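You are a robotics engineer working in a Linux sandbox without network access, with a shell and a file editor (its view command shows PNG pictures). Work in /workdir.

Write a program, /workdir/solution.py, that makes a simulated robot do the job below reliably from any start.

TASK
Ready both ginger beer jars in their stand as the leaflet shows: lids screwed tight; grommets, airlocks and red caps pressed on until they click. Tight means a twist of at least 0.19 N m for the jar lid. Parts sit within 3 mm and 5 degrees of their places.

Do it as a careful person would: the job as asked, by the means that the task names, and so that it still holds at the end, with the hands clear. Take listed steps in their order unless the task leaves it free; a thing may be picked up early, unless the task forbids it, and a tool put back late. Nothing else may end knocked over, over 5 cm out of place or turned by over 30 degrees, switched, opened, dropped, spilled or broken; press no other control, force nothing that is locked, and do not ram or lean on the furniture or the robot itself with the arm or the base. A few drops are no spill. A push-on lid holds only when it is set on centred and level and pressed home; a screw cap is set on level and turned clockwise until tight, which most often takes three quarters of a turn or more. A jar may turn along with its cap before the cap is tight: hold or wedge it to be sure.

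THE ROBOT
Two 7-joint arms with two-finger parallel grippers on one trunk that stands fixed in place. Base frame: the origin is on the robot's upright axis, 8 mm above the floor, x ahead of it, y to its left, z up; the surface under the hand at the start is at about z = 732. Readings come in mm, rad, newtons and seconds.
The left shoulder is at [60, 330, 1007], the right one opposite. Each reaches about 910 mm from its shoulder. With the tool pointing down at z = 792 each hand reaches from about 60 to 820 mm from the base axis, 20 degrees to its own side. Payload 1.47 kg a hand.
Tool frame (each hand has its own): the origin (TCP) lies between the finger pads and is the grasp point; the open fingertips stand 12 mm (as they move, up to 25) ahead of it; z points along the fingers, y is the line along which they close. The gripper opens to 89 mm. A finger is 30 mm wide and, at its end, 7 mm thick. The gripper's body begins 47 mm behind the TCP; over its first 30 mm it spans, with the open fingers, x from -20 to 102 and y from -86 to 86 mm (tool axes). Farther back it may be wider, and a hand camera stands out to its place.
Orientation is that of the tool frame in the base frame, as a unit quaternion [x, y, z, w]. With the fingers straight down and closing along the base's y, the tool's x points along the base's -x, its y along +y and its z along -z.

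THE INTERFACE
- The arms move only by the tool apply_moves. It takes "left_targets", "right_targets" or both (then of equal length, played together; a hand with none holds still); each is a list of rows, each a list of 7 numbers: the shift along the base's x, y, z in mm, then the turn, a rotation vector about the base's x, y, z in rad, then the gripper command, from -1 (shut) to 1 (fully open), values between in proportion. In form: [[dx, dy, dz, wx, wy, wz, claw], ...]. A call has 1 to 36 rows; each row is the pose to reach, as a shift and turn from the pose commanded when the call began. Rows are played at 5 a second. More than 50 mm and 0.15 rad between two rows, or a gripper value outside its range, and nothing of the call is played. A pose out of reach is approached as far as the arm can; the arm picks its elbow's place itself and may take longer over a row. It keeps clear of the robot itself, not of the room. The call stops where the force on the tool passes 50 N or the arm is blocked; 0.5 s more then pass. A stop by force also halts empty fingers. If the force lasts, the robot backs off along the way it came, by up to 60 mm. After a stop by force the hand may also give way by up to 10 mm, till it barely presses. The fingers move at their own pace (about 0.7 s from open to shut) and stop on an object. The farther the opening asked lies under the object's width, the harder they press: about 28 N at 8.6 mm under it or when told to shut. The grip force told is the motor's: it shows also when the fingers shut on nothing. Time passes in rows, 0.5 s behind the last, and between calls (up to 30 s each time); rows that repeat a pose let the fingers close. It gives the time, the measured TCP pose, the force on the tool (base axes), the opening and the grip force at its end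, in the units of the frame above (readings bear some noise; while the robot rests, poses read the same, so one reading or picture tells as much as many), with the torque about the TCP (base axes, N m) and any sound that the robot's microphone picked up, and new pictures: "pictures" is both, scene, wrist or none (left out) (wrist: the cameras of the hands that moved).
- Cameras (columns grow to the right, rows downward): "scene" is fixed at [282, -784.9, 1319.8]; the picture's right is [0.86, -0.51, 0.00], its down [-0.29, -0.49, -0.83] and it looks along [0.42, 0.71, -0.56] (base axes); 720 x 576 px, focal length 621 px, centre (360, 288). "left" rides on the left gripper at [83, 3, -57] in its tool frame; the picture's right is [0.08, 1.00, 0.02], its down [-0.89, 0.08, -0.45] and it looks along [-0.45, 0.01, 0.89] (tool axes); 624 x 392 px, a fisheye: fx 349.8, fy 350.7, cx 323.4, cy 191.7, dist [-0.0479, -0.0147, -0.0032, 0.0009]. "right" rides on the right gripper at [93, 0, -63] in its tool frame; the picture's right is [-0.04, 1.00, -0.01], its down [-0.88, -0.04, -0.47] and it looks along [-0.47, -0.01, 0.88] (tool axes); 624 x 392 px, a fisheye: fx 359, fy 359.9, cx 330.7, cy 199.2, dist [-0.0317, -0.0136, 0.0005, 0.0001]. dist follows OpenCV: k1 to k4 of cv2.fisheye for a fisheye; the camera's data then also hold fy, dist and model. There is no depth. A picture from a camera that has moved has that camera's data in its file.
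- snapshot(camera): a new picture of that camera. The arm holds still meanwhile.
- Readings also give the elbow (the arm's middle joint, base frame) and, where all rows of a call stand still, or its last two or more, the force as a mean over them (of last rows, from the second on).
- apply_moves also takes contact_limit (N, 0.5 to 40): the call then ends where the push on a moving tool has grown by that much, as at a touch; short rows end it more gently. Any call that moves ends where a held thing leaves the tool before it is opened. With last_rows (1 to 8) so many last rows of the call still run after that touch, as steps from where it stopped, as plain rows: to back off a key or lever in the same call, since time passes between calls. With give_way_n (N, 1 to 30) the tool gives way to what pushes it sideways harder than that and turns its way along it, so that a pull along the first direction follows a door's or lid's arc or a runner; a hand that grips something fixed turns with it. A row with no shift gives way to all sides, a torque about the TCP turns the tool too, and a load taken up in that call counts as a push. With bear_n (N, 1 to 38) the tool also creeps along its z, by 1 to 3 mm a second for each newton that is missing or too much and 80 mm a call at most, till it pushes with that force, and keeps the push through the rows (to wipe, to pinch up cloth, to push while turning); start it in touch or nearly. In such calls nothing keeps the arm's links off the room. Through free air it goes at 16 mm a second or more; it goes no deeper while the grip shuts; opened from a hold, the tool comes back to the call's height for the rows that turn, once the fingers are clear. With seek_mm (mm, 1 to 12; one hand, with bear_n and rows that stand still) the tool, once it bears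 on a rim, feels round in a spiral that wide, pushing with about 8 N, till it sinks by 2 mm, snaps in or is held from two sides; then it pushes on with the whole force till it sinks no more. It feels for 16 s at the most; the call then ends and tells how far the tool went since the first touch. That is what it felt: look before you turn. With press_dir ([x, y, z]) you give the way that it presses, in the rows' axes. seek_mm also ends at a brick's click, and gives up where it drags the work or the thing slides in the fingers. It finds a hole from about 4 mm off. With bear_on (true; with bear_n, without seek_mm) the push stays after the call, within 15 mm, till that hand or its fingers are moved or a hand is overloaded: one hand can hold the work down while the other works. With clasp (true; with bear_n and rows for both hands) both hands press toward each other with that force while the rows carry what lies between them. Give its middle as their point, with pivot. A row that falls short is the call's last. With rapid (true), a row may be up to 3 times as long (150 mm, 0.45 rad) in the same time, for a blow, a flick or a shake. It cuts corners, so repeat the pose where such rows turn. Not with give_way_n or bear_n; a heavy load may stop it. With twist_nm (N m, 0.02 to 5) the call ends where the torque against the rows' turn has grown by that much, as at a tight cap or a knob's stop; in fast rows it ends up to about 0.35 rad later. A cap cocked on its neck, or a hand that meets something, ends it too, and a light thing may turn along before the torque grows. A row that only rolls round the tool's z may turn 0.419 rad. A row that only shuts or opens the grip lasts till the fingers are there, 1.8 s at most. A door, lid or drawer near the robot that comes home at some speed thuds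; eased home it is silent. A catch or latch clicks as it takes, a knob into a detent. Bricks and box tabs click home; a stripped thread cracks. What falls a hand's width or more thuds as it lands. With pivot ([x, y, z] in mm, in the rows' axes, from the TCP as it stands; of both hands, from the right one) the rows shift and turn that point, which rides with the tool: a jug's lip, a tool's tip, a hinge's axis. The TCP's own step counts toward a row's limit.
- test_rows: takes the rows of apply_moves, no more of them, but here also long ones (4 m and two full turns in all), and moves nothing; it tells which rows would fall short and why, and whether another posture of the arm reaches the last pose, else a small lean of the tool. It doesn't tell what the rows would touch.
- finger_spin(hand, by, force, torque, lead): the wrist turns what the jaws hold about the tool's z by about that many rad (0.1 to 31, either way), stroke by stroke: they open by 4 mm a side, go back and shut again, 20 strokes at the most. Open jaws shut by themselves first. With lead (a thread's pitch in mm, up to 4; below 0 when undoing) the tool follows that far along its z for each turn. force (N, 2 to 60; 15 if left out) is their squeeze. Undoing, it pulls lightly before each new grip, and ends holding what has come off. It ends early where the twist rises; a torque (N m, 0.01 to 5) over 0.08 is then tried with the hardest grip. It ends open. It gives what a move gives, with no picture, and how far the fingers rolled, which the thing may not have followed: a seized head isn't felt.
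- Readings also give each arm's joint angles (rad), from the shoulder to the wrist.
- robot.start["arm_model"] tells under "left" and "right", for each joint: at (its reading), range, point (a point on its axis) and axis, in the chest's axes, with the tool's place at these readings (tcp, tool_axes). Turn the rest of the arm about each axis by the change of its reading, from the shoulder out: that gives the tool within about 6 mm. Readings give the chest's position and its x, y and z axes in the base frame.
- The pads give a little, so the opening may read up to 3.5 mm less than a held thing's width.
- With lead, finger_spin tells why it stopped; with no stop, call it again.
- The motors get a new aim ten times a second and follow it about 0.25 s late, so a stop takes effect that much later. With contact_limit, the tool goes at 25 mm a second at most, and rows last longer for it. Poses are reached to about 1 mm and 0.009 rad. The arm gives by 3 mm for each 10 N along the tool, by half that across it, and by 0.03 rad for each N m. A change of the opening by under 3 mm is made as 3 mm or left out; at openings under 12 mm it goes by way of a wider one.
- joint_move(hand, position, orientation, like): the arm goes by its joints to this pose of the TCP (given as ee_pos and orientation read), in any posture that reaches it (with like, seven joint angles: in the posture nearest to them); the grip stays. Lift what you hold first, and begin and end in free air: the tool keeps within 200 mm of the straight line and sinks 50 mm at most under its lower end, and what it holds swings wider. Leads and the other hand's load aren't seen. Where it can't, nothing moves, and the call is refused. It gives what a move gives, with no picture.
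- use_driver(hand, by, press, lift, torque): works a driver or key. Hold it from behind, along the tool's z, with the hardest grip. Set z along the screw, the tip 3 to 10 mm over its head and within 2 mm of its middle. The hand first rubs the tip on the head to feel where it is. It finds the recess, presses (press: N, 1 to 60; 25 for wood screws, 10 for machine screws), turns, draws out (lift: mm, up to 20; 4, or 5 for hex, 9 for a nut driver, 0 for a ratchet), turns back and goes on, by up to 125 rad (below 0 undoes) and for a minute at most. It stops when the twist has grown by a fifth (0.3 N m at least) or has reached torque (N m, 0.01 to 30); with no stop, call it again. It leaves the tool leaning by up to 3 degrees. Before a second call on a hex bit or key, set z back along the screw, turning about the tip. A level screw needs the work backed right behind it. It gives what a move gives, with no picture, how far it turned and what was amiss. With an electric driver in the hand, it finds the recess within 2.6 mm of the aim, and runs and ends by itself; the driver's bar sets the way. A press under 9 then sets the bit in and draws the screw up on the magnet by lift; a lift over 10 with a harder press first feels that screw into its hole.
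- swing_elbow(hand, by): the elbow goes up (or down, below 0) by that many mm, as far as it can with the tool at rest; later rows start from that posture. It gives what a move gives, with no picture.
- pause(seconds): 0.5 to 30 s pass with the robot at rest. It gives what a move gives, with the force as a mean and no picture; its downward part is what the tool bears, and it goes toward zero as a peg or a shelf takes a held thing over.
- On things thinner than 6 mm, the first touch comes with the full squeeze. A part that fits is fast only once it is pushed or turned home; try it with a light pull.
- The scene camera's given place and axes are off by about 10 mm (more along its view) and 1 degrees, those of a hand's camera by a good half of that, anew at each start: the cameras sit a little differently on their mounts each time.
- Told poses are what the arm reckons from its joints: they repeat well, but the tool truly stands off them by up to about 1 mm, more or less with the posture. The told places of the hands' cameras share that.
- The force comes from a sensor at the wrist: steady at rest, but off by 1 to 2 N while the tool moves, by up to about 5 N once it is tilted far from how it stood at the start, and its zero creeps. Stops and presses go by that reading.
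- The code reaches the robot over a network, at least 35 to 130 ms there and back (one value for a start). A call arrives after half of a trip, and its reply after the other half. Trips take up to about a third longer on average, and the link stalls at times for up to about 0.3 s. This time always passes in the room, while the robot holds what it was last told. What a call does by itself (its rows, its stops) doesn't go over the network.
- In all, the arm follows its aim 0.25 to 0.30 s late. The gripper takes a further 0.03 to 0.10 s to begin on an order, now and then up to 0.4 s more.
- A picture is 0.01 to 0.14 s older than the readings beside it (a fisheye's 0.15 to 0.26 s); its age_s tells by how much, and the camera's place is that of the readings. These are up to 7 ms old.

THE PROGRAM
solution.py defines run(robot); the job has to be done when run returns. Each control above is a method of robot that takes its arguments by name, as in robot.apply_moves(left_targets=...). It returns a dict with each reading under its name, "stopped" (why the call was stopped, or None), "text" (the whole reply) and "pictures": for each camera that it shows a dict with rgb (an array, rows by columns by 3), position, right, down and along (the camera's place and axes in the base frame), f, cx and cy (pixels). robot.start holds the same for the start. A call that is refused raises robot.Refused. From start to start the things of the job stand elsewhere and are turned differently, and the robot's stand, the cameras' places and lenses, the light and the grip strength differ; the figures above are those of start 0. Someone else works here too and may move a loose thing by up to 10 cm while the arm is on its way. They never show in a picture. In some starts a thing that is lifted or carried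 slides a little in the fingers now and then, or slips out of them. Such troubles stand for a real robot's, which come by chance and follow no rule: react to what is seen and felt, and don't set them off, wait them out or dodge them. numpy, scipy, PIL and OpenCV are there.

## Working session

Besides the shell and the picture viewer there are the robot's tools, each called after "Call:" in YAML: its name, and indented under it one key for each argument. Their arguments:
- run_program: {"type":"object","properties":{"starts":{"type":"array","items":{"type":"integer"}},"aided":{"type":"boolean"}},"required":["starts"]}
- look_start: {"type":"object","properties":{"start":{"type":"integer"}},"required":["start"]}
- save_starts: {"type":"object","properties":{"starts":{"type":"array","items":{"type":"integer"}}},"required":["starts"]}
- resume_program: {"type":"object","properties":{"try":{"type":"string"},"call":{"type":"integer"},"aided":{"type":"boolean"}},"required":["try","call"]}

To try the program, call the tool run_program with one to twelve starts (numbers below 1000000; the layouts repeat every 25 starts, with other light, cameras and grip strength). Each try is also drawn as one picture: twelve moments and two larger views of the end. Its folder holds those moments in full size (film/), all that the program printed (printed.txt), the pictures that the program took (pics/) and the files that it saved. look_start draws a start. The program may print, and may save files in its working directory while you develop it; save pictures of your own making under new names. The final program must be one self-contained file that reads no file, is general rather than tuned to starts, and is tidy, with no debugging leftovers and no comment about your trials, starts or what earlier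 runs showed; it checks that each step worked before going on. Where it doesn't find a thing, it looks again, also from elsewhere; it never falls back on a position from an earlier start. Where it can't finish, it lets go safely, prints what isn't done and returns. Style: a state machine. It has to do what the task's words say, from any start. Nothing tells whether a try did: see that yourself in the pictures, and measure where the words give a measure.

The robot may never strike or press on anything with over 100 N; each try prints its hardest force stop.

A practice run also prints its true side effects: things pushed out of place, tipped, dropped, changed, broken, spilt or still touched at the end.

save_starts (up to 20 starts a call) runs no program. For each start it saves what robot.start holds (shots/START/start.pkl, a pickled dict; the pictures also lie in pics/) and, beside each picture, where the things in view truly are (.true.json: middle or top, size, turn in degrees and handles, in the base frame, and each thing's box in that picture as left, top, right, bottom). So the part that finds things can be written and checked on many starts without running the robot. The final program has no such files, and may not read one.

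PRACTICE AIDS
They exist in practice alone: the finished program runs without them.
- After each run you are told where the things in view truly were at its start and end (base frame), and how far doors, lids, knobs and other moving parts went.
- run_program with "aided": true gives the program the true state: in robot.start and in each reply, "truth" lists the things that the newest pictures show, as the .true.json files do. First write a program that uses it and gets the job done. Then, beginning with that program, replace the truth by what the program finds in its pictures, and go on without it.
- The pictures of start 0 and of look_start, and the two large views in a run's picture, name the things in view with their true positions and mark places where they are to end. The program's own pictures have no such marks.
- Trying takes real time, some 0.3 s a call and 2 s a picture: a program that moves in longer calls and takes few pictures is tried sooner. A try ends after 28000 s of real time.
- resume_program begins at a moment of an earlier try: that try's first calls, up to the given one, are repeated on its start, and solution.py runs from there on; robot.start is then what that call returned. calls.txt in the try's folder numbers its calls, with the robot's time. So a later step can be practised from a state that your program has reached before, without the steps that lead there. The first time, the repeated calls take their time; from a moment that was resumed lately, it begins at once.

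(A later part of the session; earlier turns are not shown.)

View /workdir/v/m.png

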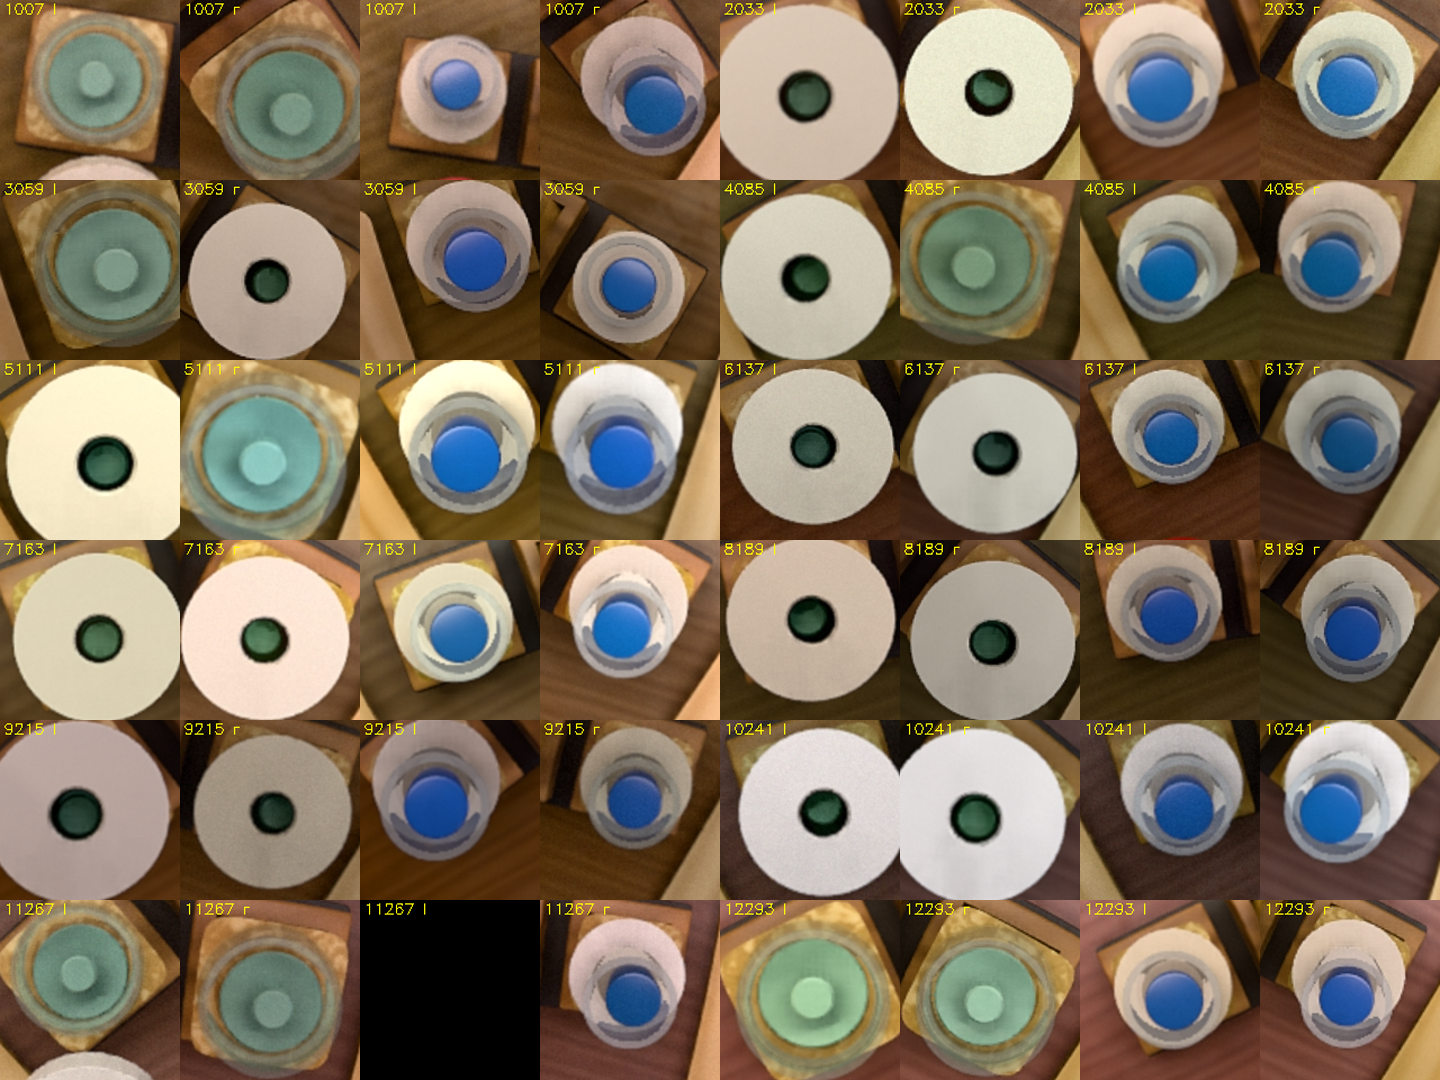

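View /workdir/v/ends.png

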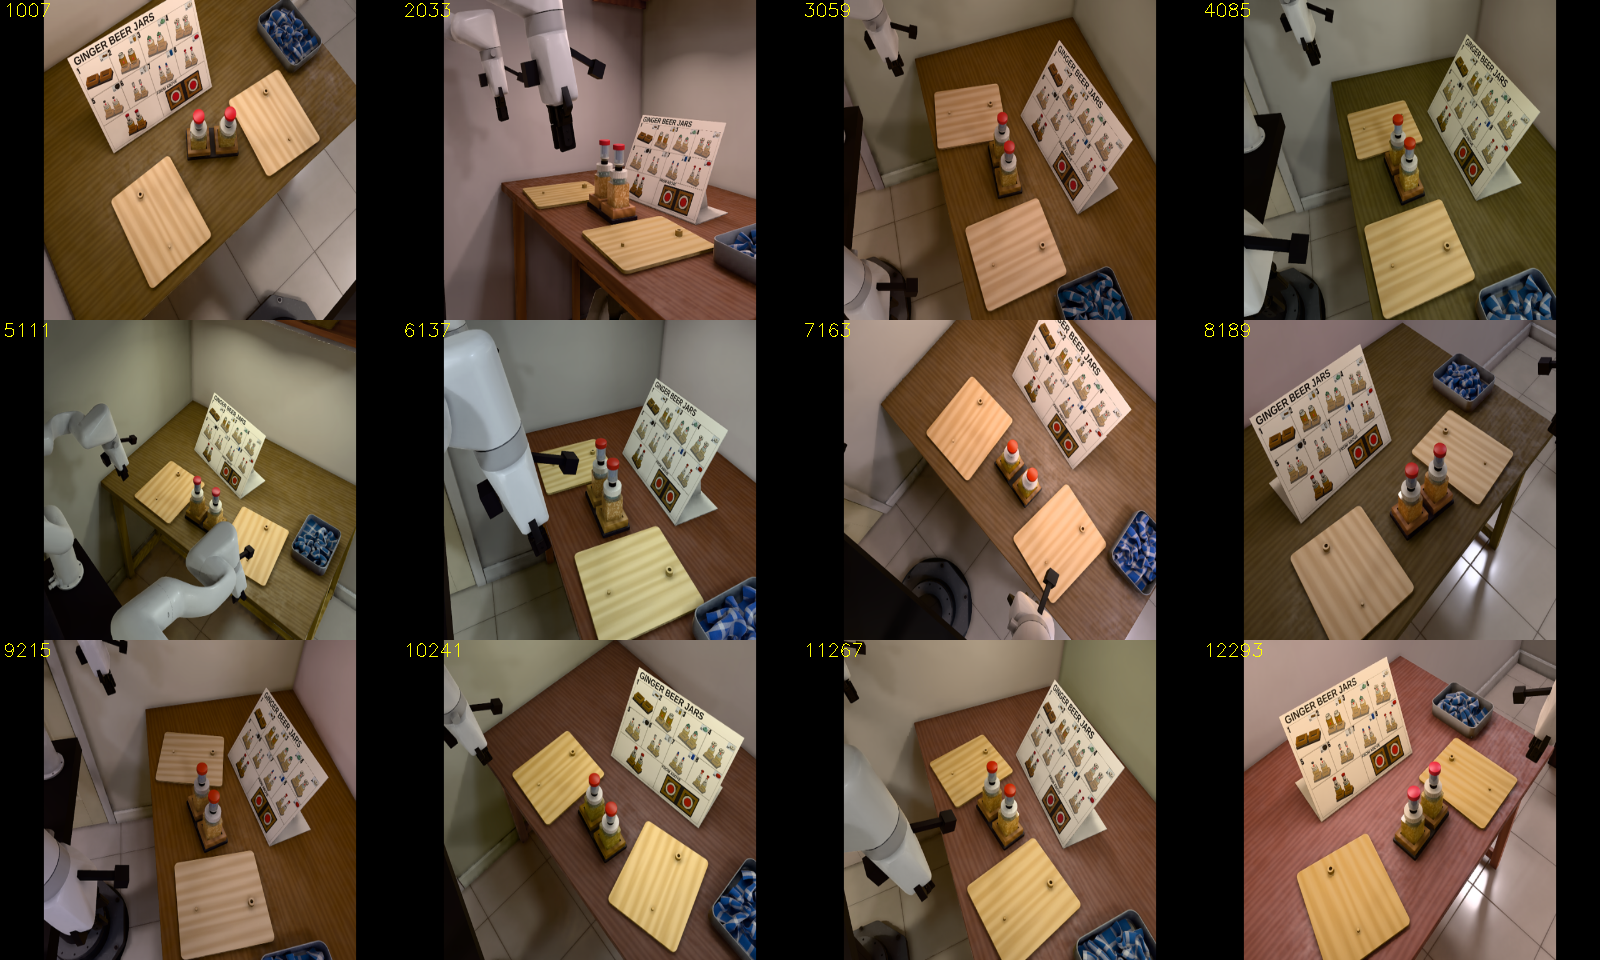

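```bash
cd /workdir && cmp solution.py final.py && echo same && wc -l solution.py && grep -n -i -E "truth|open\(|imwrite|pickle|debug|trial|earlier|start [0-9]" solution.py; python -m pyflakes solution.py 2>&1 | head; ls; sed -n 1,40p solution.py
```

```text
same
1615 solution.py
python3.13: No module named pyflakes
a1.py
a10.py
a2.py
a3.py
a4.py
a5.py
a6.py
a7.py
a8.py
a9.py
b1.py
b2.py
b3.py
b4.py
b5.py
b6.py
b7.py
b8.py
b9.py
base0.py
build.sh
c1.py
c2.py
c3.py
c4.py
c5.py
c6.py
c7.py
c8.py
c9.py
cal.pkl
cal2.pkl
cam0.py
d1.py
d2.py
d3.py
d4.py
d5.py
d6.py
d7.py
e1.py
ed.py
eng.py
ev.sh
final.py
fk.py
g1.py
g2.py
g3.py
g4.py
lay.py
lay2.py
mont.py
off.py
old
pics
reach.py
reach2.py
rep.py
runs
seg.sh
shots
solution.py
src
start0
t1.py
t10.py
t11.py
t12.py
t13.py
t14.py
t15.py
t2.py
t3.py
t4.py
t5.py
t6.py
t7.py
t8.py
t9.py
tr.py
v
vc.py
vi.py
vw.py
xdrop.py
xe.py
xp.py
xsab.py
"""Ready two ginger beer jars in their stand, step by step as the leaflet shows.

Each hand serves the pocket on its own side. It works with its camera on the far
side and its fingers leaning forward, so that it reaches far and looks straight down.
Lengths are in mm, angles in rad. The parts' measures are nominal: their common scale
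and the height of the boards are measured when the hand cameras are calibrated.
"""
import math
from collections import Counter
from contextlib import suppress
from copy import copy
from dataclasses import dataclass, replace
from enum import Enum, auto
from functools import cache
from itertools import product
from operator import itemgetter

import cv2
import numpy as np
from scipy.ndimage import gaussian_filter1d, maximum_filter
from scipy.optimize import least_squares
from scipy.spatial.transform import Rotation

UP = np.array([0.0, 0.0, 1.0])
ZERO = np.zeros(3)
LEVEL = np.eye(3)
first = itemgetter(0)


# ---------------------------------------------------------------- geometry

def turned(vector):
    return Rotation.from_rotvec(vector).as_matrix()


def heading(yaw):
    return np.array([math.cos(yaw), math.sin(yaw), 0.0])


def bearing(vector):
```

```bash
cd /workdir && ls runs | tail -16; for f in $(find runs -name printed.txt | grep 026 | sort); do echo "== $f"; cat $f | cut -c1-160; done; echo; for f in $(find runs -name calls.txt | grep 026 | sort); do echo "$f thuds: $(grep -c -i thud $f) cracks: $(grep -c -i crack $f)"; done
```

```text
025_start127
025_start128
025_start130
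025_start131
026_start1007
026_start10241
026_start11267
026_start12293
026_start2033
026_start3059
026_start4085
026_start5111
026_start6137
026_start7163
026_start8189
026_start9215
== runs/026_start1007/printed.txt
left jar: ready
right jar: ready
== runs/026_start10241/printed.txt
the airlock slipped out of the right hand
the airlock slipped out of the right hand
the float slipped out of the right hand
left jar: ready
right jar: ready
== runs/026_start11267/printed.txt
left jar: ready
right jar: ready
== runs/026_start12293/printed.txt
left jar: ready
right jar: ready
== runs/026_start2033/printed.txt
left jar: ready
right jar: ready
== runs/026_start3059/printed.txt
left jar: ready
right jar: ready
== runs/026_start4085/printed.txt
left jar: ready
right jar: ready
== runs/026_start5111/printed.txt
the jar slipped out of the left hand
left jar: ready
right jar: ready
== runs/026_start6137/printed.txt
left jar: ready
right jar: ready
== runs/026_start7163/printed.txt
left jar: ready
right jar: ready
== runs/026_start8189/printed.txt
left jar: ready
right jar: ready
== runs/026_start9215/printed.txt
left jar: ready
right jar: ready

runs/026_start1007/calls.txt thuds: 0 cracks: 0
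runs/026_start10241/calls.txt thuds: 0 cracks: 0
runs/026_start11267/calls.txt thuds: 0 cracks: 0
runs/026_start12293/calls.txt thuds: 0 cracks: 0
runs/026_start2033/calls.txt thuds: 0 cracks: 0
runs/026_start3059/calls.txt thuds: 0 cracks: 0
runs/026_start4085/calls.txt thuds: 0 cracks: 0
runs/026_start5111/calls.txt thuds: 0 cracks: 0
runs/026_start6137/calls.txt thuds: 0 cracks: 0
runs/026_start7163/calls.txt thuds: 0 cracks: 0
runs/026_start8189/calls.txt thuds: 0 cracks: 0
runs/026_start9215/calls.txt thuds: 0 cracks: 0
```

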